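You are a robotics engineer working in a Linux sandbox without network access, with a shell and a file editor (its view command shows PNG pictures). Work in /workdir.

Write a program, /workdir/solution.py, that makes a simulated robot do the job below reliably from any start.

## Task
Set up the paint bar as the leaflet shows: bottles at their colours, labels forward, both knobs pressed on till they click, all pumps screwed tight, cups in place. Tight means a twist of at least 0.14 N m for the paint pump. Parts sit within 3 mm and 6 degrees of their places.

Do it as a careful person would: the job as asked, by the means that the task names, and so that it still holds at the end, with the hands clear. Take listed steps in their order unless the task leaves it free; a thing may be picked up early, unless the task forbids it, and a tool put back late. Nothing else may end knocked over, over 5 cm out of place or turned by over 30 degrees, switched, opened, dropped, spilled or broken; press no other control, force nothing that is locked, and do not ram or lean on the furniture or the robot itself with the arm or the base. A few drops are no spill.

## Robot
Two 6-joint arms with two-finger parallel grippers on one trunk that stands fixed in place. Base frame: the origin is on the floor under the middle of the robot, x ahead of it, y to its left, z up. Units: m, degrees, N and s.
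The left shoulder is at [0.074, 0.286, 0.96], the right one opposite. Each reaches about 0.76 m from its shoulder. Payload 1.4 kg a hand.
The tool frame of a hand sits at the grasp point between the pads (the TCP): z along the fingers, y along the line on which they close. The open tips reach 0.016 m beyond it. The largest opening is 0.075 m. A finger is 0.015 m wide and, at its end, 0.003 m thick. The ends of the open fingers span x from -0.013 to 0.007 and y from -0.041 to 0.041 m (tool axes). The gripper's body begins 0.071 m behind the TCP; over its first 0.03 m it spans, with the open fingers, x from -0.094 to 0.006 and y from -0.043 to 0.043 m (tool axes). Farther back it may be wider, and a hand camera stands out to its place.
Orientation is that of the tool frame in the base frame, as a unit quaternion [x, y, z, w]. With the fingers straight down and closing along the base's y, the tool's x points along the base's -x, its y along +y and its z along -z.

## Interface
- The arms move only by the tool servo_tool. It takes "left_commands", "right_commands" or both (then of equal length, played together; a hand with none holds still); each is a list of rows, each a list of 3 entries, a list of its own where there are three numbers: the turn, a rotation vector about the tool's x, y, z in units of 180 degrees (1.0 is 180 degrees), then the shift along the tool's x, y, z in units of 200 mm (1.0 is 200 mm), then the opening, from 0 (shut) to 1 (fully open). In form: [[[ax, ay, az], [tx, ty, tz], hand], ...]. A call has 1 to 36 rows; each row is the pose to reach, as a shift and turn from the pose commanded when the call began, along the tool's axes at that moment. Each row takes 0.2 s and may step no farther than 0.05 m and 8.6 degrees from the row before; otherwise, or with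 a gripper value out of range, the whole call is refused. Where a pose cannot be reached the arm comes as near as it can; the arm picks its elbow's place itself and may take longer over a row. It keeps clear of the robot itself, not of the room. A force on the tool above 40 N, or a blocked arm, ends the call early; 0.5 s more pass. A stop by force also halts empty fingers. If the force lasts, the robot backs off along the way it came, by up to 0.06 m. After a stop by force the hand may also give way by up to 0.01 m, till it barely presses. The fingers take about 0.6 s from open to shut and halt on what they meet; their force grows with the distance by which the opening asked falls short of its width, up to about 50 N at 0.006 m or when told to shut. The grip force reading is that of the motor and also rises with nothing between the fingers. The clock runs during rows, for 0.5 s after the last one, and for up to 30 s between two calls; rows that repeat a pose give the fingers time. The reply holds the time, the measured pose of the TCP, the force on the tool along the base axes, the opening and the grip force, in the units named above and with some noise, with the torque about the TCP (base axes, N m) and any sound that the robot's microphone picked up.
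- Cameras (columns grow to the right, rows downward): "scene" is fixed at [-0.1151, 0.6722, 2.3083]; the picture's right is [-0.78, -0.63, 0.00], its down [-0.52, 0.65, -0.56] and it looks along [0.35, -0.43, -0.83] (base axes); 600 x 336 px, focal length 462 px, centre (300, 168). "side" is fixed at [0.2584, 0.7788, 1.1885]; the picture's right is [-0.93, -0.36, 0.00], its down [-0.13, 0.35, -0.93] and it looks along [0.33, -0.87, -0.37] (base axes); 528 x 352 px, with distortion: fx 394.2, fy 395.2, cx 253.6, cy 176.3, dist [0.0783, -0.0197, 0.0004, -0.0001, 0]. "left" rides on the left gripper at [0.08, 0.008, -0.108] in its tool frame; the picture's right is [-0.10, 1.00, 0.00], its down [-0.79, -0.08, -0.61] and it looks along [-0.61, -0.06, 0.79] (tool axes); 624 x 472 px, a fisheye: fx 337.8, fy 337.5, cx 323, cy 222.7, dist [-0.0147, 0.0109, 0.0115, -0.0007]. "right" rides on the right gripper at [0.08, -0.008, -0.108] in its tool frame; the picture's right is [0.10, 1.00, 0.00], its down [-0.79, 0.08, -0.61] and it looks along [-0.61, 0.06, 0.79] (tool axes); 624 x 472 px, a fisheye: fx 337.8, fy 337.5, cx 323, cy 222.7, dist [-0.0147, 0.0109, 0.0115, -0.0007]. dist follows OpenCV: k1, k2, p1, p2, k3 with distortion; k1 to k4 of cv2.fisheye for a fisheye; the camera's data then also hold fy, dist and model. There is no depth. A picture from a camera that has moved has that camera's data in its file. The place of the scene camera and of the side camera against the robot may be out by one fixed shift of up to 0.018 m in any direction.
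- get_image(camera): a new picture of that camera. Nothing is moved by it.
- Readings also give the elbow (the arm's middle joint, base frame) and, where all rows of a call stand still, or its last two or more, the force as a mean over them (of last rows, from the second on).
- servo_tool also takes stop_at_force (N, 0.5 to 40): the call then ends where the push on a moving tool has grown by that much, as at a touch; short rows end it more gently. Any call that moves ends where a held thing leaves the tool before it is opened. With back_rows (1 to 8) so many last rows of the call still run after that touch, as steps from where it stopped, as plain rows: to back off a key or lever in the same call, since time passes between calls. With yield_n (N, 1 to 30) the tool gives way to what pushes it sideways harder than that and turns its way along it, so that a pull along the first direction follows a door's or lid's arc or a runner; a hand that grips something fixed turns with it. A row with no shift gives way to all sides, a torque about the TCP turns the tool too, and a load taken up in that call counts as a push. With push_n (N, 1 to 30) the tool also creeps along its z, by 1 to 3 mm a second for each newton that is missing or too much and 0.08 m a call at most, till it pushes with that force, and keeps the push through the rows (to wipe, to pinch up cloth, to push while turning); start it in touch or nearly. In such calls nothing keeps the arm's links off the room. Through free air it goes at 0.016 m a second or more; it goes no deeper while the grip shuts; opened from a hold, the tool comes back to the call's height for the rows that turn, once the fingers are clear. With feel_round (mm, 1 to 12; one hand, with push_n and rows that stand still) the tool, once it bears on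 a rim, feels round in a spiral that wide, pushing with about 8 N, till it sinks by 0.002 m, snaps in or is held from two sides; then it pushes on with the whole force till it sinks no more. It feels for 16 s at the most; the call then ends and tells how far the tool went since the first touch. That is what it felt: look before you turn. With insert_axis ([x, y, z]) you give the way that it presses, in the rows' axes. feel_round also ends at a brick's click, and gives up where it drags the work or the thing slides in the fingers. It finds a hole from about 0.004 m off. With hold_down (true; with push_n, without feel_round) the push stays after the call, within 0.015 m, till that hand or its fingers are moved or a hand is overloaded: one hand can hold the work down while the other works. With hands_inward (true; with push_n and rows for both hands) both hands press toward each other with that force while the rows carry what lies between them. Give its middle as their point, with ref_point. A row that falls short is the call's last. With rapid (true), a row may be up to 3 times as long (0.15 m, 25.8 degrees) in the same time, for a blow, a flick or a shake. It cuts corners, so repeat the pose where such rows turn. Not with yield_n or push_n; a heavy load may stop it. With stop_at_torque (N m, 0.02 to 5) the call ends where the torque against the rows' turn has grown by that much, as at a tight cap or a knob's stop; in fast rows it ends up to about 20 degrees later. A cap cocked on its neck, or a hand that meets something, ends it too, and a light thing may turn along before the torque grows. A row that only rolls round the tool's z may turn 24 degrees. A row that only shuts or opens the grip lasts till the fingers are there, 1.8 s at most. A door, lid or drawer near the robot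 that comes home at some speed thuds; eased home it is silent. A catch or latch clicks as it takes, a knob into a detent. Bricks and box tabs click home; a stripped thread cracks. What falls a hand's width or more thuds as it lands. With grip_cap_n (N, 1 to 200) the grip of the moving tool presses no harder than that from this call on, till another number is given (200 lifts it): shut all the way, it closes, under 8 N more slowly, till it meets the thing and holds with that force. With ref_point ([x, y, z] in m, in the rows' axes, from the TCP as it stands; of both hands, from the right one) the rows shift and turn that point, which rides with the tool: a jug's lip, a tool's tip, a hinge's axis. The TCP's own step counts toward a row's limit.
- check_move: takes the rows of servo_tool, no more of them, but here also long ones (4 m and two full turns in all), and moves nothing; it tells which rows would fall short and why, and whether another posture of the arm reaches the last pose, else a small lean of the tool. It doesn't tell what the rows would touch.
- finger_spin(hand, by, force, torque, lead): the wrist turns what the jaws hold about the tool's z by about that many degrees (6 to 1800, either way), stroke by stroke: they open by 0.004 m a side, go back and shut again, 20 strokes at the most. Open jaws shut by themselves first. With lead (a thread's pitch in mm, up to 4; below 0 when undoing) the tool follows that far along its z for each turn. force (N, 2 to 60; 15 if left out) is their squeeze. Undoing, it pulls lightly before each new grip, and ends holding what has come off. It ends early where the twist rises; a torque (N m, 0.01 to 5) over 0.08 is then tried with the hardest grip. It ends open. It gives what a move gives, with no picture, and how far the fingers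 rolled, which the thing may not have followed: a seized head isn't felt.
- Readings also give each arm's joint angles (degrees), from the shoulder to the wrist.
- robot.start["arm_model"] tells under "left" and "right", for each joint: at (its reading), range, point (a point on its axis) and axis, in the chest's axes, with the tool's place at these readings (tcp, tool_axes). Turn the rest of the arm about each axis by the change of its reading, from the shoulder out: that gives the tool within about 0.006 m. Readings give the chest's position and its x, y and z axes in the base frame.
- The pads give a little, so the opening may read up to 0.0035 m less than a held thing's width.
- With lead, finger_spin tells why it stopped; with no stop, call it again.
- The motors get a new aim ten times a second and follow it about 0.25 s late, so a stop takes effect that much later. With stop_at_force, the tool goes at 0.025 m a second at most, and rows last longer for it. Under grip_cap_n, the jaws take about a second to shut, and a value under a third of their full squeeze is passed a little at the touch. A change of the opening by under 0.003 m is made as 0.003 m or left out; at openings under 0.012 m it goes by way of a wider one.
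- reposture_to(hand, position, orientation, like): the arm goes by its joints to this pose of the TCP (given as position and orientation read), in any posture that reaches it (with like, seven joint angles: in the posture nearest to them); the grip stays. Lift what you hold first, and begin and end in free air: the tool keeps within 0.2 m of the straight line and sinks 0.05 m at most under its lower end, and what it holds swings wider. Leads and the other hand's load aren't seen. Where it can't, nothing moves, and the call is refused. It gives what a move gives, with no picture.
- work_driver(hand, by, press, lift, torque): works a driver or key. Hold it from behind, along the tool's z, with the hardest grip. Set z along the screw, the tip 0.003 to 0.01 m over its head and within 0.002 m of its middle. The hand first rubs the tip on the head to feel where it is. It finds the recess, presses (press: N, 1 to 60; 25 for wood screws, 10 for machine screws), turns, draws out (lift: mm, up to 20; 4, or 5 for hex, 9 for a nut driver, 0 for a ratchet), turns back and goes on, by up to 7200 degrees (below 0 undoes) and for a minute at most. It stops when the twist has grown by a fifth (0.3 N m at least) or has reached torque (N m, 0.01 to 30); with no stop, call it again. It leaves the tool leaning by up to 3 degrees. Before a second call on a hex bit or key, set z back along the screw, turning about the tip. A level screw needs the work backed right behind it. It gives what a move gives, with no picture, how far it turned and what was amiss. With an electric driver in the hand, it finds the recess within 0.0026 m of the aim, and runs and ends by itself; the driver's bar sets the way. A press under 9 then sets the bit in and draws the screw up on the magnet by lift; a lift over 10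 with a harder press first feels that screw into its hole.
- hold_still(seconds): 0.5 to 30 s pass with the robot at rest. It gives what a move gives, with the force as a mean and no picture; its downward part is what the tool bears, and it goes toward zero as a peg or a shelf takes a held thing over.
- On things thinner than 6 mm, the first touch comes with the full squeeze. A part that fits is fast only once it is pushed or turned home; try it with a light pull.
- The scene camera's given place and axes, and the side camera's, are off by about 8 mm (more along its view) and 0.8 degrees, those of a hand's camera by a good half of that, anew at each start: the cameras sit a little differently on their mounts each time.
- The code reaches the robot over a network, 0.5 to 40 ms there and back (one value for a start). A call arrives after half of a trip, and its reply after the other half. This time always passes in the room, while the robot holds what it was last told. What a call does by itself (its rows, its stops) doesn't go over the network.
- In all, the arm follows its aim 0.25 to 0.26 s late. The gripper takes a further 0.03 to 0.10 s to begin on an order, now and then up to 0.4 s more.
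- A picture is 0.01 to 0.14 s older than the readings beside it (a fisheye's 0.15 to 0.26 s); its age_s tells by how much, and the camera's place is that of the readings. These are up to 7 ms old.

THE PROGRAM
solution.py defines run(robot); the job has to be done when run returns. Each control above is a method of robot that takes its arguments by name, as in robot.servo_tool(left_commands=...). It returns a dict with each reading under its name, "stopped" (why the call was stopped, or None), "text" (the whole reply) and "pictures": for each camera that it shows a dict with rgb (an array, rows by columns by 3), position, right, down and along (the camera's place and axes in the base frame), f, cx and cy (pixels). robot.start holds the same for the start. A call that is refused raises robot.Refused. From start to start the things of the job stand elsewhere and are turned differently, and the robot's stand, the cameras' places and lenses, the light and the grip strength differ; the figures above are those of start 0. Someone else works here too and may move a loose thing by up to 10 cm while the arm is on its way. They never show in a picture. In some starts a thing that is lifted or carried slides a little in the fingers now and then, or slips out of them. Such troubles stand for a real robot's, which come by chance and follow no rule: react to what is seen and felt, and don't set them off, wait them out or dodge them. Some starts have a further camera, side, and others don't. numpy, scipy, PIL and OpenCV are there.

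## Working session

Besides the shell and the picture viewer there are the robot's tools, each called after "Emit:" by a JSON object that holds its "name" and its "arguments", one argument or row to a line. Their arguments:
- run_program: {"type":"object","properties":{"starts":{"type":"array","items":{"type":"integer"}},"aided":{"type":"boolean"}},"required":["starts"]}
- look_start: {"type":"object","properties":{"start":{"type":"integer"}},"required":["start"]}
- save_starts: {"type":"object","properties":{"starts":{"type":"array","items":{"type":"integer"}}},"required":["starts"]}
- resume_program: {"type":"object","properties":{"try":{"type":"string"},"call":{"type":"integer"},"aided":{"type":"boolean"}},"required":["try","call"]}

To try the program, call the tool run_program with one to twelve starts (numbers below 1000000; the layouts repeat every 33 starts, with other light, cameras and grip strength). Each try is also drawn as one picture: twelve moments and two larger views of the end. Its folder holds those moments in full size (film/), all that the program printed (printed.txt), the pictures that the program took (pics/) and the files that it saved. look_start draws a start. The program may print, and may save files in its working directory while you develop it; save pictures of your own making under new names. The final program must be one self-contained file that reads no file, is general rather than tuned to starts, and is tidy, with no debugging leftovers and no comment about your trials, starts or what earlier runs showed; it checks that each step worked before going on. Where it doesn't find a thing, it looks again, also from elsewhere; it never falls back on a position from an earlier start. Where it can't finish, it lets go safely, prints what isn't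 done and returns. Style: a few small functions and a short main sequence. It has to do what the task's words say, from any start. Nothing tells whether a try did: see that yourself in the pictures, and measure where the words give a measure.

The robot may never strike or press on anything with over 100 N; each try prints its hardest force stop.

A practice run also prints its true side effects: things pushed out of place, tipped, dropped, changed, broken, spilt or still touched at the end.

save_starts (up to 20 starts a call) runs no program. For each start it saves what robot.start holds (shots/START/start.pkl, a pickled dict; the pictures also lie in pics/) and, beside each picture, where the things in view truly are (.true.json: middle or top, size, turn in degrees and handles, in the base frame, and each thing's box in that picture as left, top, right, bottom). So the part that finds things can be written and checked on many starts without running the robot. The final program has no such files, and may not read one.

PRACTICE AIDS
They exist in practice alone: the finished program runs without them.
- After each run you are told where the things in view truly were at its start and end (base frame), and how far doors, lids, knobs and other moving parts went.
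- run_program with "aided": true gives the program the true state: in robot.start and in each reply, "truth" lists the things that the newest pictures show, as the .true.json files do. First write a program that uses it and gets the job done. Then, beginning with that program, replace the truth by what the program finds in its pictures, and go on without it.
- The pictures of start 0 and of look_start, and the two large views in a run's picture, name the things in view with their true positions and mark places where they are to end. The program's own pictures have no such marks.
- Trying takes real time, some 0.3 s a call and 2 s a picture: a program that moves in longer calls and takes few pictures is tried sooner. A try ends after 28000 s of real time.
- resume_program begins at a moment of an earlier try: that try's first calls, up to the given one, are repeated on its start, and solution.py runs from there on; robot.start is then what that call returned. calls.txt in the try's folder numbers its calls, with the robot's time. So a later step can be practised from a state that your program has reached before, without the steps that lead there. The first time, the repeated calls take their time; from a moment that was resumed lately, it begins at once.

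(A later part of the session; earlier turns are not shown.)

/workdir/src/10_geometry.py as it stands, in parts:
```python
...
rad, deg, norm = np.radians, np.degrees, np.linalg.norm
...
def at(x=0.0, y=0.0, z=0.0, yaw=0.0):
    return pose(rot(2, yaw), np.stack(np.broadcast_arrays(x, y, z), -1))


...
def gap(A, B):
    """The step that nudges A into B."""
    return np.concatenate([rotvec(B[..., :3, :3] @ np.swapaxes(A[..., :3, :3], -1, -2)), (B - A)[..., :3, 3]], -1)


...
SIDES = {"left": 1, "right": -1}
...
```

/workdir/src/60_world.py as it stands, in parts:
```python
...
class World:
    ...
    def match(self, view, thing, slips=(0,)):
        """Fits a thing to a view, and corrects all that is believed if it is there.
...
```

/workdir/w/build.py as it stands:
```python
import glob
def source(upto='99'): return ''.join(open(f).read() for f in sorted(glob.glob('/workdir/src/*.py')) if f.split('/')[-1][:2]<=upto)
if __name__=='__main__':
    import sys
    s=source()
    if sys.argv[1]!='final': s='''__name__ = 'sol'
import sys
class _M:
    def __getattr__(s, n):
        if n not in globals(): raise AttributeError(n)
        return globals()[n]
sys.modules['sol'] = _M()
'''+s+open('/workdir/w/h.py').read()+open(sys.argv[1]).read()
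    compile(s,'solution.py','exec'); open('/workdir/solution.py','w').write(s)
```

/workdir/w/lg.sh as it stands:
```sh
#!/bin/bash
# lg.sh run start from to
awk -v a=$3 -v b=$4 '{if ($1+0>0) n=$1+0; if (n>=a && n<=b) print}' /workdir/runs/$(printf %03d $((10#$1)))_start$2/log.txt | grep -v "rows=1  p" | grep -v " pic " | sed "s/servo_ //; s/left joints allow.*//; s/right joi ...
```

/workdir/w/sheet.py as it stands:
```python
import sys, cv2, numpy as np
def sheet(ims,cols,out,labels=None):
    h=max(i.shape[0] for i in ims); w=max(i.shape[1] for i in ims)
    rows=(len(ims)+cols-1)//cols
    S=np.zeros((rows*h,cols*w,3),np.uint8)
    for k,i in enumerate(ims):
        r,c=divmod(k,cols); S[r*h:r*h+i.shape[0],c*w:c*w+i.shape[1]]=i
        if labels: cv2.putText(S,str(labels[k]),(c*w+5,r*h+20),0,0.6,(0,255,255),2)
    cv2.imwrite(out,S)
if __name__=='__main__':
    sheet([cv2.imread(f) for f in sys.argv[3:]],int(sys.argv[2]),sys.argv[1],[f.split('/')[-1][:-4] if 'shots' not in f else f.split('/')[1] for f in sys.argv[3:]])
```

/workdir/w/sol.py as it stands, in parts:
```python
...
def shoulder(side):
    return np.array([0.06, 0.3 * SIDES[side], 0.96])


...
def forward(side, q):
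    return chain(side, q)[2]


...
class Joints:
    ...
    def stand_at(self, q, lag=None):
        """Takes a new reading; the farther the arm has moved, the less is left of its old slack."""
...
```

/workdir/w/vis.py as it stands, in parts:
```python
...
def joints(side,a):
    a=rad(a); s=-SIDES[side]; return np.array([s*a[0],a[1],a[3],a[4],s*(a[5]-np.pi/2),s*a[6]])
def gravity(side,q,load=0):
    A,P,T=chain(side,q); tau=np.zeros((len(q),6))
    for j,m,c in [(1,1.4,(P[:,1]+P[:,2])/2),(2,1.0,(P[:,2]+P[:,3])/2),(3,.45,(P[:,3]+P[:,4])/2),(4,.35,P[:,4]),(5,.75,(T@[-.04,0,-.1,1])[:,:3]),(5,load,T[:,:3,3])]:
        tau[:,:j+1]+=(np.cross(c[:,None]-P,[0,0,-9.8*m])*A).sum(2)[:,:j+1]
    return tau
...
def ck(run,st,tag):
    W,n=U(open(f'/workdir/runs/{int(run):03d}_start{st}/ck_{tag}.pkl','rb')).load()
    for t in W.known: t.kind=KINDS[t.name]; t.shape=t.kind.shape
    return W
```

```bash
cd /workdir; cat > w/t41.py <<'E'
from vis import *
rows=[]
for st in (4,11,17):
    FR=pickle.load(open(f'/workdir/runs/015_start{st}/fr.pkl','rb'))
    for i,(side,q0,o0,path,o,q,load,push,r) in enumerate(FR):
        g=gap(forward(side,q),forward(side,o)); 
        rows.append((st,i,side,1e3*norm(g[3:]),deg(o-q),deg(q),load and load[0],push,bool(r),deg(path[-1]-q),deg(path[-1]-q0)))
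for r in rows:
    if r[8]: print('STOP',r)
for r in sorted([r for r in rows if r[7] is None and not r[6] and not r[8]],key=lambda r:-r[3])[:8]: print(r[:7])
for r in sorted([r for r in rows if r[7] is None and r[6] and not r[8]],key=lambda r:-r[3])[:6]: print(r[:7])
# friction versus gravity torque
for st in (4,11,17):
  FR=pickle.load(open(f'/workdir/runs/015_start{st}/fr.pkl','rb'))
  for side in SIDES:
    out=[]
    for j in range(6):
        X=[];Y=[]
        for (s,q0,o0,path,o,q,load,push,r) in FR:
            if s!=side or load or push is not None or r: continue
            p=np.r_[[q0],path]; k=max(len(p)-4,0); d=p[-1,j]-p[k,j]
            if abs(d)<rad(0.8) or np.sign(p[-1,j]-p[-2,j])!=np.sign(d): continue
            G=gravity(side,q[None])[0,j]
            X.append([np.sign(d),np.sign(d)*abs(G),1]);Y.append(deg(o-q)[j])
        X,Y=np.array(X),np.array(Y)
        if len(Y)<8: continue
        c=np.linalg.lstsq(X,Y,rcond=1e-3)[0]; c0=np.linalg.lstsq(X[:,[0,2]],Y,rcond=None)[0]
        out.append('J%d n%d %.2f+%.3fG(|G|%.1f-%.1f) sd %.2f/%.2f'%(j+1,len(Y),c[0],c[1],abs(X[:,1]).min(),abs(X[:,1]).max(),(Y-X@c).std(),(Y-X[:,[0,2]]@c0).std()))
    print(st,side,' | '.join(out[1:4]))
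E
python w/t41.py
```

```text
STOP (4, 23, 'left', np.float64(50.948356216779), array([ 0.28, -2.62, -2.39, -1.56, -0.09,  0.12]), array([-31.82,  69.12,  38.16,  37.78, -16.34, -28.46]), 'base', None, True, array([-0.01, -1.23,  0.74, -0.49, -0.09, -0.07]), array([ 0.02, -1.87, -2.72,  4.58,  0.01,  0.02]))
STOP (4, 327, 'left', np.float64(11.059939456351922), array([ 0.07, -1.1 , -0.17,  0.84,  0.08,  0.39]), array([-67.22,  66.53,  53.72,  14.91, -24.5 , -28.26]), 'knob', None, True, array([ 0.04, -0.65,  0.08, -0.46,  0.12, -0.03]), array([ 0.  , -1.03, -0.32,  1.34,  0.  ,  0.  ]))
STOP (4, 328, 'left', np.float64(11.606573991854194), array([ 0.22, -1.1 , -0.18,  0.84,  0.2 ,  0.57]), array([-56.07,  59.06,  47.74,  14.57, -10.98, -27.06]), 'knob', None, True, array([ 0.13, -0.03, -2.71,  1.83,  0.61, -0.37]), array([11.25, -7.59, -8.22,  1.17, 14.2 ,  0.8 ]))
(17, 71, 'left', np.float64(16.719348259273957), array([-0.23,  1.1 ,  0.4 ,  0.56, -0.22, -0.13]), array([ -2.78,  42.81,  85.6 , -10.33, -16.57, -10.91]), None)
(4, 266, 'left', np.float64(14.256430439272911), array([ 0.48, -1.1 , -0.9 ,  0.84, -0.64,  0.68]), array([19.96, 25.17, 83.44, 38.52, 16.18, 28.93]), None)
(4, 29, 'left', np.float64(13.932220541406302), array([-0.07, -1.1 , -0.75, -0.32, -0.64,  0.21]), array([-40.71,  31.04,  75.43,  53.31, -14.9 , -41.92]), None)
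(11, 333, 'left', np.float64(13.113337955718773), array([0.48, 1.1 , 0.68, 0.44, 0.25, 0.03]), array([ -26.97,   34.  ,   75.43,   69.44,  -14.49, -107.34]), None)
(11, 341, 'left', np.float64(13.102044077012783), array([-0.01,  1.1 ,  0.9 , -0.38, -0.28,  0.1 ]), array([  8.3 ,  40.5 ,  95.49,  47.59,  44.37, 101.42]), None)
(11, 125, 'left', np.float64(12.831926065562419), array([ 0.22, -1.01, -0.37, -0.41,  0.4 ,  0.2 ]), array([-43.07,  34.61,  66.84,  38.85,   5.99,   4.63]), None)
(4, 286, 'left', np.float64(12.482444249701791), array([ 0.2 , -1.1 , -0.52,  0.1 ,  0.26, -0.34]), array([-30.23,  24.13,  71.59,  43.27,   6.27,   7.55]), None)
(11, 343, 'left', np.float64(12.124989702114839), array([-0.48,  1.03,  0.77, -0.82, -0.44, -0.68]), array([  3.98,  43.02, 100.13,  38.44,  44.85,  95.6 ]), None)
(4, 24, 'left', np.float64(61.95258240416782), array([ 0.33, -3.37, -3.  , -1.03, -0.07, -0.1 ]), array([-31.84,  68.65,  40.71,  35.83, -16.58, -28.55]), 'base')
(4, 25, 'left', np.float64(48.383172391980764), array([ 0.23, -3.79, -0.77, -3.24, -0.46, -0.04]), array([-40.9 ,  40.41,  89.3 ,  25.51, -17.42, -41.32]), 'base')
(17, 23, 'right', np.float64(46.38671717833273), array([-0.03, -2.92, -2.42, -0.18, -0.05, -0.06]), array([31.  , 62.17, 53.77, 39.88, 18.12, 33.02]), 'base')
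(17, 76, 'left', np.float64(44.848494699869086), array([-0.11, -2.35, -1.12, -2.51,  0.26,  0.01]), array([ -2.11,  50.85,  70.79,  -2.5 , -15.46,  -9.63]), 'red')
(17, 77, 'left', np.float64(40.77502507263918), array([-0.2 , -2.02, -1.45, -1.75, -0.11, -0.58]), array([ -4.43,  48.74,  64.12,   5.17, -16.74, -10.4 ]), 'red')
(4, 161, 'left', np.float64(35.91118133957597), array([-0.48, -2.34, -0.82, -3.39, -1.  ,  0.11]), array([-37.07,  20.81,  99.89,  22.21, -10.62, -17.07]), 'yellow')
4 left J2 n63 0.21+0.050G(|G|4.0-13.7) sd 0.28/0.30 | J3 n50 0.02+0.053G(|G|5.1-6.2) sd 0.52/0.52 | J4 n64 -0.06+0.402G(|G|0.2-1.2) sd 0.43/0.44
4 right J2 n30 0.19+0.044G(|G|4.2-12.6) sd 0.21/0.23 | J3 n30 1.12+-0.143G(|G|4.4-5.9) sd 0.31/0.32 | J4 n31 0.14+0.419G(|G|0.2-0.9) sd 0.25/0.26
11 left J2 n67 0.65+0.001G(|G|3.8-12.9) sd 0.34/0.34 | J3 n85 0.70+-0.050G(|G|3.7-6.1) sd 0.35/0.35 | J4 n78 0.35+-0.018G(|G|0.0-0.9) sd 0.33/0.33
11 right J2 n44 -0.03+0.078G(|G|3.9-12.6) sd 0.22/0.26 | J3 n47 0.17+0.027G(|G|3.2-6.0) sd 0.34/0.34 | J4 n51 0.25+0.112G(|G|0.0-1.1) sd 0.32/0.32
17 left J2 n19 0.09+0.082G(|G|5.5-12.5) sd 0.20/0.23 | J3 n14 -1.00+0.262G(|G|5.1-6.5) sd 0.24/0.25 | J4 n18 0.58+-0.289G(|G|0.2-1.4) sd 0.32/0.33
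17 right J2 n11 0.22+0.008G(|G|5.4-13.0) sd 0.59/0.59 | J3 n9 0.98+-0.136G(|G|4.7-5.9) sd 0.38/0.39 | J4 n14 0.46+-0.396G(|G|0.2-0.8) sd 0.33/0.34
```

```bash
cd /workdir; cat > w/t42.py <<'E'
import re,sys
for st in (4,11,17):
    prev=None; n=0
    for l in open(f'/workdir/runs/015_start{st}/log.txt'):
        m=re.match(r'(\d+) t=([\d.]+) servo_ (.) rows=(\d+) (.*)',l)
        if not m:
            prev=None; continue
        t=float(m[2]); rows=int(m[4])
        if prev is not None and 'grip_cap' not in l and rows>1:
            ex=t-prev-0.2*rows-0.5
            if ex>0.35: print(st,m[1],m[3],rows,'ex %.1f'%ex,re.sub(r' +',' ',re.sub(r'M=\[[^]]*\]|stops so far: \d|trim=\[[^]]*\]','',m[5]))[:130])
        prev=t
E
python w/t42.py | head -50; sed -n 1,155p src/10_geometry.py | grep -n "def \|=" | head -70; cat src/40_belief.py
```

```text
4 64 l 7 ex 0.5  p=[604.1 -6.2 820.2] F=[0.6, -0.8, -5.1] w=16.0 stopped in row 7 (left hand): the arm was blocked; the commanded pose err=[-1.6 0
4 665 l 3 ex 0.6  p=[ 354.5 -272. 800.4] F=[0.2, -0.6, 0.9] w=17.5 stopped in row 3 (left hand): the arm was blocked; the commanded pose err=[-1.2 
3:UP = np.array([0.0, 0.0, 1.0])
4:rad, deg, norm = np.radians, np.degrees, np.linalg.norm
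7:def unit(v):
8:    return v / np.maximum(norm(v, axis=-1, keepdims=True), 1e-12)
11:def wrap(angle, period=2 * np.pi):
15:def rot(axis, angle):
17:    angle = np.asarray(angle, float)
18:    i, j = (axis + 1) % 3, (axis + 2) % 3
19:    R = np.zeros(angle.shape + (3, 3))
20:    R[..., axis, axis] = 1
21:    R[..., i, i] = R[..., j, j] = np.cos(angle)
22:    R[..., j, i] = np.sin(angle)
23:    R[..., i, j] = -np.sin(angle)
27:def pose(R=np.eye(3), p=(0, 0, 0)):
28:    R, p = np.asarray(R, float), np.asarray(p, float)
29:    T = np.zeros(np.broadcast_shapes(R.shape[:-2], p.shape[:-1]) + (4, 4))
30:    T[..., :3, :3], T[..., :3, 3], T[..., 3, 3] = R, p, 1
34:def at(x=0.0, y=0.0, z=0.0, yaw=0.0):
38:def inv(T):
39:    R = np.swapaxes(T[..., :3, :3], -1, -2)
43:def apply(T, points):
45:    points = np.asarray(points, float)
46:    shift = T[..., :3, 3] if points.ndim == 1 else T[..., None, :3, 3]
50:def shifted(T, by):
54:def rotvec(R):
58:def nudged(T, step):
63:def gap(A, B):
68:def between(A, B, shares):
72:def heading(T):
76:def lean(T):
80:def grid(*axes):
81:    return [a.ravel() for a in np.meshgrid(*axes, indexing="ij")]
86:SIDES = {"left": 1, "right": -1}
87:UPPER_ARM, FOREARM, ELBOW_BEND, WRIST = 0.264, 0.2522, rad(13.76), 0.0738
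88:TCP_FROM_WRIST = np.array([0.044, 0.0, 0.1664])
89:JOINT_MIN = rad([-125, -60, 24, -88, -88, -118])
90:JOINT_MAX = rad([125, 118, 160, 88, 88, 118])
93:def shoulder(side):
97:def chain(side, q):
99:    q1, q2, q3, q4, q5, q6 = np.moveaxis(np.asarray(q, float), -1, 0)
100:    turret = rot(2, q1)
101:    wrist = turret @ rot(1, q2 + q3 + q4)
102:    tool = wrist @ rot(0, q5) @ rot(2, q6)
103:    p2 = shoulder(side) + 0.02 * turret[..., 0]
104:    p3 = p2 + UPPER_ARM * (turret @ rot(1, q2))[..., 2]
105:    p4 = p3 + FOREARM * (turret @ rot(1, q2 + q3 - ELBOW_BEND))[..., 2]
106:    p5 = p4 + WRIST * wrist[..., 2]
107:    across = turret[..., 1]
108:    axes = np.stack([turret[..., 2], across, across, across, wrist[..., 0], tool[..., 2]], -2)
109:    points = np.stack([shoulder(side) + 0 * p2, p2, p3, p4, p5, p5], -2)
113:def forward(side, q):
117:def inverse(side, T):
119:    centre = T[..., :3, 3] - T[..., :3, :3] @ TCP_FROM_WRIST - shoulder(side)
120:    q1 = np.arctan2(centre[..., 1], centre[..., 0])
121:    M = rot(2, -q1) @ T[..., :3, :3]
122:    pitch = (np.arctan2(M[..., 0, 2], M[..., 2, 2]) + 0.3) % (2 * np.pi) - 0.3
123:    out = norm(centre[..., :2], axis=-1) - 0.02 - WRIST * np.sin(pitch)
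124:    high = centre[..., 2] - WRIST * np.cos(pitch)
125:    cosine = (out ** 2 + high ** 2 - UPPER_ARM ** 2 - FOREARM ** 2) / (2 * UPPER_ARM * FOREARM)
126:    bend = np.where(cosine < 1, np.arccos(np.clip(cosine, -1, 1)), -np.sqrt(2 * abs(cosine - 1)))
127:    q2 = np.arctan2(out, high) - np.arctan2(FOREARM * np.sin(bend), UPPER_ARM + FOREARM * np.cos(bend))
128:    q3 = bend + ELBOW_BEND
129:    q5 = -np.arcsin(np.clip(M[..., 1, 2], -1, 1))
133:def joint_room(q):
137:def jacobian(side, q, point):
139:    axes, points, _ = chain(side, q)
143:def weight_torques(side, q):
145:    axes, points, tool = chain(side, q)
146:    centres = np.r_[(points[1:5] + points[2:]) / 2, [apply(tool, (-0.04, 0, -0.1))]]
147:    moments = np.cross(centres[:, None] - points, -9.8 * UP) * np.array([1.4, 1.0, 0.45, 0.35, 0.75])[:, None, None]
# ---------------------------------------------------------------- what the robot believes

def spread(turn, shift):
    """The covariance of a nudge from its spreads in degrees and millimetres."""
    return np.diag(np.r_[rad(turn) * np.ones(3), np.array(shift) * np.ones(3) / 1e3]) ** 2


class Belief:
    """A Kalman filter over the errors of the joints, the cameras' mounts and the things' poses."""

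    def __init__(self):
        self.cov, self.frames = np.zeros((0, 0)), []

    def enrol(self, frame, cov):
        frame.block = slice(len(self.cov), len(self.cov) + len(cov))
        self.cov = np.pad(self.cov, (0, len(cov)))
        self.frames.append(frame)
        self.loosen(frame, cov)

    def loosen(self, frame, cov, keep=1.0):
        """Adds doubt about a frame, and keeps the given share of its old error."""
        self.cov[frame.block] *= np.reshape(keep, (-1, 1))
        self.cov[:, frame.block] *= keep
        self.cov[frame.block, frame.block] += cov

    def doubt(self, slope):
        return slope @ self.cov @ slope.T

    def absorb(self, slope, doubt, found):
        gain = self.cov @ slope.T @ np.linalg.inv(np.eye(6) + found.information @ doubt)
        steps = gain @ found.pull
        self.cov -= gain @ found.information @ slope @ self.cov
        self.cov = (self.cov + self.cov.T) / 2
        for frame in self.frames:
            frame.correct(steps[frame.block])


class Frame:
    """Something that rides on its parent, or stands in the room, at a pose that is not known exactly."""

    def __init__(self, belief, parent, local, cov):
        self.belief, self.parent, self.local = belief, parent, local
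        belief.enrol(self, cov)

    @property
    def pose(self):
        return self.parent.pose @ self.local if self.parent else self.local

    def correct(self, step):
        self.local = nudged(self.local, step)

    def slope(self, point):
        """How the errors nudge a frame that rides on this one at the point."""
        slope = self.parent.slope(point) if self.parent else np.zeros((6, len(self.belief.cov)))
        R = self.parent.pose[:3, :3] if self.parent else np.eye(3)
        slope[:, self.block] += np.block([[R, 0 * R], [np.cross(R.T, point - self.pose[:3, 3]).T, R]])
        return slope

    def put(self, parent, T, cov):
        """Starts afresh at a pose in the room, with a doubt in the room's axes."""
        self.parent, self.local = parent, inv(parent.pose) @ T if parent else T
        R = np.kron(np.eye(2), parent.pose[:3, :3] if parent else np.eye(3))
        self.belief.loosen(self, R.T @ cov @ R, keep=0.0)


class Joints:
    """Where an arm truly is: its stand and its joints' zeros are off, it sags, it has slack, and its turret has play."""

    ZERO, SAG = rad([0.3, 0.4, 0.4, 1.0, 1.6, 2.8]), rad([0, 0.06, 0.15, 0.4, 0.4, 0.1])
    SLACK, PLAY = rad(0.12), rad(0.14)

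    def __init__(self, belief, side, q):
        self.belief, self.side, self.q, self.lag, self.errors = belief, side, q, 0.0, np.zeros(18)
        self.stand = Frame(belief, None, at(*shoulder(side)), spread(0.5, (6, 4, 3)))
        belief.enrol(self, np.diag(np.r_[self.ZERO, self.SAG, np.full(6, self.SLACK)]) ** 2)
        self.correct(0)

    def basis(self, q):
        return np.c_[np.eye(6), np.diag(weight_torques(self.side, q)), np.eye(6)]

    def correct(self, step):
        self.errors += step
        self.mix, self.foot = self.basis(self.q), self.stand.pose @ at(*-shoulder(self.side))
        self.bias = self.mix @ self.errors - self.lag * np.eye(6)[0]
        self.pose = self.place(self.q)

    def place(self, q):
        """The tool's true pose at these readings."""
        return self.foot @ forward(self.side, q + self.bias)

    def solve(self, T):
        """The readings at which the tool truly has this pose."""
        return inverse(self.side, inv(self.foot) @ T) - self.bias

    def slope(self, point):
        slope = self.stand.slope(point)
        slope[:, self.block] = jacobian(self.side, self.q + self.bias, apply(inv(self.foot), point)) @ self.mix
        return slope

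    def lag_at(self, q):
        return np.clip(self.lag + q[0] - self.q[0], -self.PLAY, self.PLAY)

    def stand_at(self, q, lag=None):
        """Takes a new reading; the farther the arm has moved, the less is left of its old slack."""
        keep = np.exp(-norm(q - self.q) / 1.5 - min(norm(q - self.q), 0.02))
        shares = np.r_[np.ones(12), np.full(6, keep)]
        self.belief.loosen(self, np.diag((1 - shares ** 2) * self.SLACK ** 2), shares)
        self.q, self.lag = q, self.lag_at(q) if lag is None else lag
        self.correct((shares - 1) * self.errors)
```

```bash
cd /workdir; cat > w/t43.py <<'E'
from vis import *
for st,tag in ((4,'trouble668'),(11,'trouble801'),(17,'trouble290')):
    W=ck(15,st,tag); FR=pickle.load(open(f'/workdir/runs/015_start{st}/fr.pkl','rb')); rows=[]
    for a in W.arms: print(st,a.side,'zero',deg(a.joints.errors[:6]),'sag',deg(a.joints.errors[6:12]),'stand',1e3*gap(at(*shoulder(a.side)),a.joints.stand.pose))
    for i,(side,q0,o0,path,o,q,load,push,r) in enumerate(FR):
        J=W.arms[side=='right'].joints; J.stand_at(q)
        if r: o=o+path[-1]-q
        g=gap(J.pose,forward(side,o)); rows.append((round(1e3*norm(g[3:])),round(deg(norm(g[:3])),1),i,side,load and load[0],push,bool(r),deg(o-q-J.bias)))
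    for r in sorted(rows,key=lambda r:-r[0])[:9]: print('  ',r)
    print('   stops',[r for r in rows if r[6]])
E
python w/t43.py
```

```text
4 left zero [ 0.27 -0.2   0.27  7.63  1.05 -0.99] sag [0.   0.04 0.07 0.23 0.86 0.  ] stand [ 7.26  1.21 16.91 18.69  1.77 -5.34]
4 right zero [ 0.08  0.54 -0.12 -0.35 -0.72  2.54] sag [ 0.    0.01 -0.03  0.29  0.82  0.01] stand [ -2.92 -10.93   3.91 -12.18  -3.46   1.02]
   (96, np.float64(16.3), 24, 'left', 'base', None, False, array([ 0.17, -3.67, -3.65, -8.84, -1.21,  0.9 ]))
   (95, np.float64(16.4), 23, 'left', 'base', None, True, array([ 0.13, -4.16, -2.3 , -9.87, -1.32,  1.04]))
   (81, np.float64(16.5), 25, 'left', 'base', None, False, array([ -0.18,  -3.97,  -1.38, -11.  ,  -1.62,   0.96]))
   (75, np.float64(10.5), 328, 'left', 'knob', None, True, array([ 0.22, -1.43, -3.58, -5.24, -0.27,  1.2 ]))
   (71, np.float64(15.4), 161, 'left', 'yellow', None, False, array([ -0.89,  -2.46,  -1.47, -11.21,  -2.1 ,   1.11]))
   (70, np.float64(13.9), 275, 'left', 'blue', None, False, array([-0.49, -2.21, -1.69, -9.45, -1.23,  0.75]))
   (69, np.float64(13.8), 238, 'left', 'red', None, False, array([ -0.5 ,  -1.64,  -1.75, -10.12,  -1.39,   1.21]))
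   (68, np.float64(13.6), 53, 'left', 'white', None, False, array([  0.04,  -2.78,  -1.2 , -10.02,  -1.75,   1.46]))
   (68, np.float64(13.7), 277, 'left', 'blue', None, False, array([-0.52, -1.17, -2.21, -9.79, -1.07,  0.89]))
   stops [(95, np.float64(16.4), 23, 'left', 'base', None, True, array([ 0.13, -4.16, -2.3 , -9.87, -1.32,  1.04])), (66, np.float64(10.3), 327, 'left', 'knob', None, True, array([-0.05, -2.04, -0.74, -7.47, -0.97,  1.35])), (75, np.float64(10.5), 328, 'left', 'knob', None, True, array([ 0.22, -1.43, -3.58, -5.24, -0.27,  1.2 ]))]
11 left zero [-0.04  0.22 -0.05  2.94  0.35 -0.02] sag [0.   0.03 0.01 0.43 0.94 0.  ] stand [  0.01 -13.1   -1.73   0.3   -0.15  -4.34]
11 right zero [ 0.07  0.83 -0.24  2.43  1.32 -2.74] sag [ 0.    0.03 -0.01  0.34  0.82 -0.  ] stand [ -0.45 -21.59   3.4   -2.66   0.43  -3.22]
   (118, np.float64(22.4), 246, 'right', 'knob', array([ -0.,  -0., -35.]), False, array([-0.1 ,  8.79,  7.67,  4.12,  0.3 ,  2.8 ]))
   (116, np.float64(22.2), 179, 'left', 'knob', array([ -0.,  -0., -35.]), False, array([-0.02,  9.07,  7.08,  5.33, -0.54, -0.15]))
   (98, np.float64(18.6), 245, 'right', 'knob', array([ -0.,  -0., -30.]), False, array([-0.17,  6.96,  6.55,  3.15, -0.16,  2.91]))
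   (95, np.float64(18.0), 178, 'left', 'knob', array([ -0.,  -0., -30.]), False, array([-0.12,  7.16,  6.09,  3.99, -0.47, -0.15]))
   (82, np.float64(14.9), 244, 'right', 'knob', array([ -0.,  -0., -25.]), False, array([-0.03,  5.58,  6.2 ,  1.2 , -0.48,  2.7 ]))
   (78, np.float64(14.2), 177, 'left', 'knob', array([ -0.,  -0., -25.]), False, array([-0.1 ,  5.97,  5.17,  2.4 , -0.37,  0.05]))
   (68, np.float64(12.4), 243, 'right', 'knob', array([ -0.,  -0., -20.]), False, array([-0.04,  4.91,  4.81,  0.73, -0.61,  2.6 ]))
   (63, np.float64(11.0), 176, 'left', 'knob', array([ -0.,  -0., -20.]), False, array([-0.09,  4.8 ,  4.36,  1.17, -0.29,  0.23]))
   (53, np.float64(9.8), 242, 'right', 'knob', array([ -0.,  -0., -16.]), False, array([-0.03,  3.46,  4.03,  0.25, -0.73,  2.52]))
   stops []
17 left zero [0.13 0.3  0.09 2.62 0.46 1.32] sag [0.   0.05 0.06 0.22 1.13 0.  ] stand [  0.8  -15.08   6.58   8.38   1.21   0.16]
17 right zero [ 0.1   0.37 -0.1  -0.91 -0.4   1.13] sag [ 0.    0.02 -0.05  0.14  0.57  0.  ] stand [-4.4  -7.36  4.56 -3.4  -1.65  0.48]
   (59, np.float64(9.8), 76, 'left', 'red', None, False, array([-0.38, -3.3 , -1.56, -5.4 , -0.27, -1.31]))
   (55, np.float64(9.3), 77, 'left', 'red', None, False, array([-0.47, -2.97, -1.9 , -4.63, -0.65, -1.9 ]))
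   (47, np.float64(4.4), 23, 'right', 'base', None, False, array([-0.27, -3.55, -2.05,  0.65,  0.42, -1.19]))
   (46, np.float64(8.6), 121, 'left', 'blue', None, False, array([-0.47, -3.56,  0.04, -5.53,  0.43, -2.03]))
   (46, np.float64(8.3), 122, 'left', 'blue', None, False, array([-0.75, -2.87, -0.68, -5.3 ,  0.34, -2.04]))
   (44, np.float64(9.1), 82, 'left', 'red', None, False, array([-0.21, -2.09, -1.95, -4.43, -1.37, -1.5 ]))
   (44, np.float64(9.1), 88, 'left', 'red', None, False, array([-0.19, -2.38, -1.87, -3.9 , -1.33, -1.78]))
   (43, np.float64(9.0), 87, 'left', 'red', None, False, array([-0.56, -2.31, -1.78, -3.88, -1.88, -1.88]))
   (42, np.float64(8.8), 78, 'left', 'red', None, False, array([-0.41, -2.69, -1.57, -3.59, -1.41, -1.96]))
   stops []
```

```bash
cd /workdir; W=150 bash w/lg.sh 15 11 788 801 | sed 's/trim=\[[^]]*\]//'; cat w/sv.py; python w/sv.py 15 11 675:cup:45 672:cup:45 665:rail:200 473:knob:60; cat src/25_kinds.py
```

```text
789 t=1036.6 r rows=4 p=[ 267.5 -473.5 1029.8] F=[-0.8, 1.0, -0.8] w=75.0 err=[ 0.7 0.1 -0.2] 0.4  
# recovered []
# take cup left cost 1.4 tilt 8 w 2 signs [0.]
790 t=1041.3 l rows=1 {'grip_cap_n': 200} p=[ 267.5 472.3 1030.4] F=[-1.3, -0.6, -0.3] w=17.7 
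791 t=1043.7 l rows=9 p=[345.8 388.7 823. ] F=[-0.1, 0.2, 0.0] w=17.7 err=[ 0.7 -2.2 -0.5] 0.3  
# look 793 l cup 0.75/35(0)
794 t=1045.7 l rows=3 p=[344.9 394.5 804.8] F=[-0.2, -0.1, 0.7] w=17.7 err=[ 1.1 -0. 0.8] 0.4  
795 t=1046.7 l rows=2 p=[343.9 396.2 803.9] F=[0.3, 0.1, 0.3] w=17.7 err=[ 0.4 0.7 -0.2] 0.3  
# look 797 l cup 0.75/34(1)
798 t=1048.7 l rows=3 p=[341.7 398.8 783.9] F=[-1.0, 1.3, 0.3] w=17.7 err=[-0.9 -0. -0.4] 0.2  
799 t=1050.8 l rows=1 {'grip_cap_n': 8} p=[340.8 399.4 782.8] F=[0.9, -0.4, 3.4] w=6.0 
800 t=1051.7 l rows=1 {'grip_cap_n': 200} p=[340.7 399.4 782.8] F=[0.6, -0.6, -0.5] w=18.0 
801 t=1053.3 l rows=5 p=[342.4 393. 821.7] F=[0.7, -0.9, -0.4] w=18.0 err=[ 0.4 -0.5 -0.6] 0.4  
## TROUBLE 801 the fingers missed the cup
# [trouble801] call 801 t=1053 cpu=58
# sv.py run start calls... : overlay of belief on looks ; call:name crops round a thing
from vis import *
def getview(run,st,n):
    v=View.__new__(View); v.rgb,v.free,v.dist,v.focal,v.middle,v.table,v.camera,things,state,scr,v.tool,v.width=pickle.load(open(f'/workdir/runs/{int(run):03d}_start{st}/v_{n}.pkl','rb'))
    v.screens=[(Balls(*b),np.eye(4)) for b in scr]; v.things=things; v.before=pickle.loads(state); return v
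def show(v,name=None,scale=1.5,half=80):
    S=[(KINDS[n].shape,T) for n,T in v.things if 'tray' not in n and n!='leaflet']
    if name: scale=450/(2*half)
    im=draw(v,[(s,T,(0,255,0)) for s,T in S],scale,S+v.screens)
    if name:
        c=min((apply(T,KINDS[n].shape.centre) for n,T in v.things if n==name),key=lambda p:norm(v.pixels(p)-(312,200))+300*norm(p-v.camera[:3,3])); c=(v.pixels(c)*scale).astype(int); h=225
        im=cv2.copyMakeBorder(im,h,h,h,h,0); c=np.clip(c,0,[im.shape[1]-2*h,im.shape[0]-2*h]); im=im[c[1]:c[1]+2*h,c[0]:c[0]+2*h]
    return im
if __name__=='__main__':
    ims=[]; run,st=sys.argv[1:3]; labels=[]
    for a in sys.argv[3:]:
        if '/' in a: run,st=a.split('/'); continue
        n,*r=a.split(':'); ims.append(show(getview(run,st,n),r[0] if r else None,1.1,int(r[1]) if len(r)>1 else 80)); labels.append(f'{st}.{n}')
    sheet(ims,3 if ims[0].shape[1]==450 else 2,'/workdir/w/a.png',labels)
def turns(count, span=360):
    return at(yaw=rad(span) * np.arange(count) / count)


def lying(z, lean=90):
    return pose(rot(1, rad(lean)), (0, 0, z))


# A kind of thing: how many there are, groups of poses in which it may rest (but for x and y), a point that
# shows a telling paint, how many places to try, the edge support that proves it, how far it may lean
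# (degrees), how far to the left of the base it is laid out, and its weight (N).
Kind = namedtuple("Kind", "shape number rests key seeds proof lean sides weight", defaults=[0.0])
TABLE, TRAY_TOP = 0.74, 0.746
STANDING = at(z=0.743)
LEFT, RIGHT, MIDDLE = (0.0, 0.62), (-0.62, -0.08), (-0.25, 0.25)
KINDS = {
    "base": Kind(BASE, 1, [turns(72) @ at(z=TABLE)], ((33, -59, 24), "red"), 250, 0.4, 0.05, MIDDLE, 6.0),
    "left tray": Kind(TRAY, 1, [turns(1) @ at(z=TABLE)], ((0, 0, 6), "tray"), 2000, 0.2, 0.05, (0.15, 0.5)),
    "right tray": Kind(TRAY, 1, [turns(1) @ at(z=TABLE)], ((0, 0, 6), "tray"), 2000, 0.2, 0.05, (-0.5, -0.15)),
    "rack": Kind(RACK, 1, [turns(36, 180) @ at(z=TRAY_TOP)], ((0, 0, 105), "wood"), 1200, 0.33, 0.2, RIGHT),
    **{colour: Kind(BOTTLES[colour], 1, [turns(6, 90) @ STANDING], ((0, 0, 80), colour), 1500 if colour == "white" else 200, 0.3, 0.5, LEFT, 2.7)
       for colour in COLOURS[::-1]},
    "plate": Kind(PLATE, 1, [turns(36, 180) @ at(z=0.753)], ((0, 0, 8), "wood"), 1500, 0.35, 1, RIGHT, 0.5),
    "rail": Kind(RAIL, 1, [turns(36, 180) @ STANDING], ((0, 0, 16), "slate"), 900, 0.35, 1.5, (-0.15, 0.6), 1.0),
    "leaflet": Kind(LEAFLET, 1, [turns(1) @ lying(TABLE, -65)], ((10, 0, 0), "white"), 2000, 0.2, 4, MIDDLE),
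    "cup": Kind(CUP, 4, [turns(1) @ STANDING], ((0, 0, 20), "cup"), 3000, 0.4, 3, LEFT),
    "knob": Kind(KNOB, 2, [turns(9, 180) @ lying(0.754), turns(1) @ at(z=0.76)], ((0, 0, 0), "teal"), 150, 0.5, 2, RIGHT),
    "pump": Kind(PUMP, 4, [turns(36) @ lying(0.76), turns(1) @ at(z=0.86), turns(6) @ lying(0.856, 15)], ((0, 0, 0), "black"), 500, 0.33, 5, RIGHT, 0.25),
}
```

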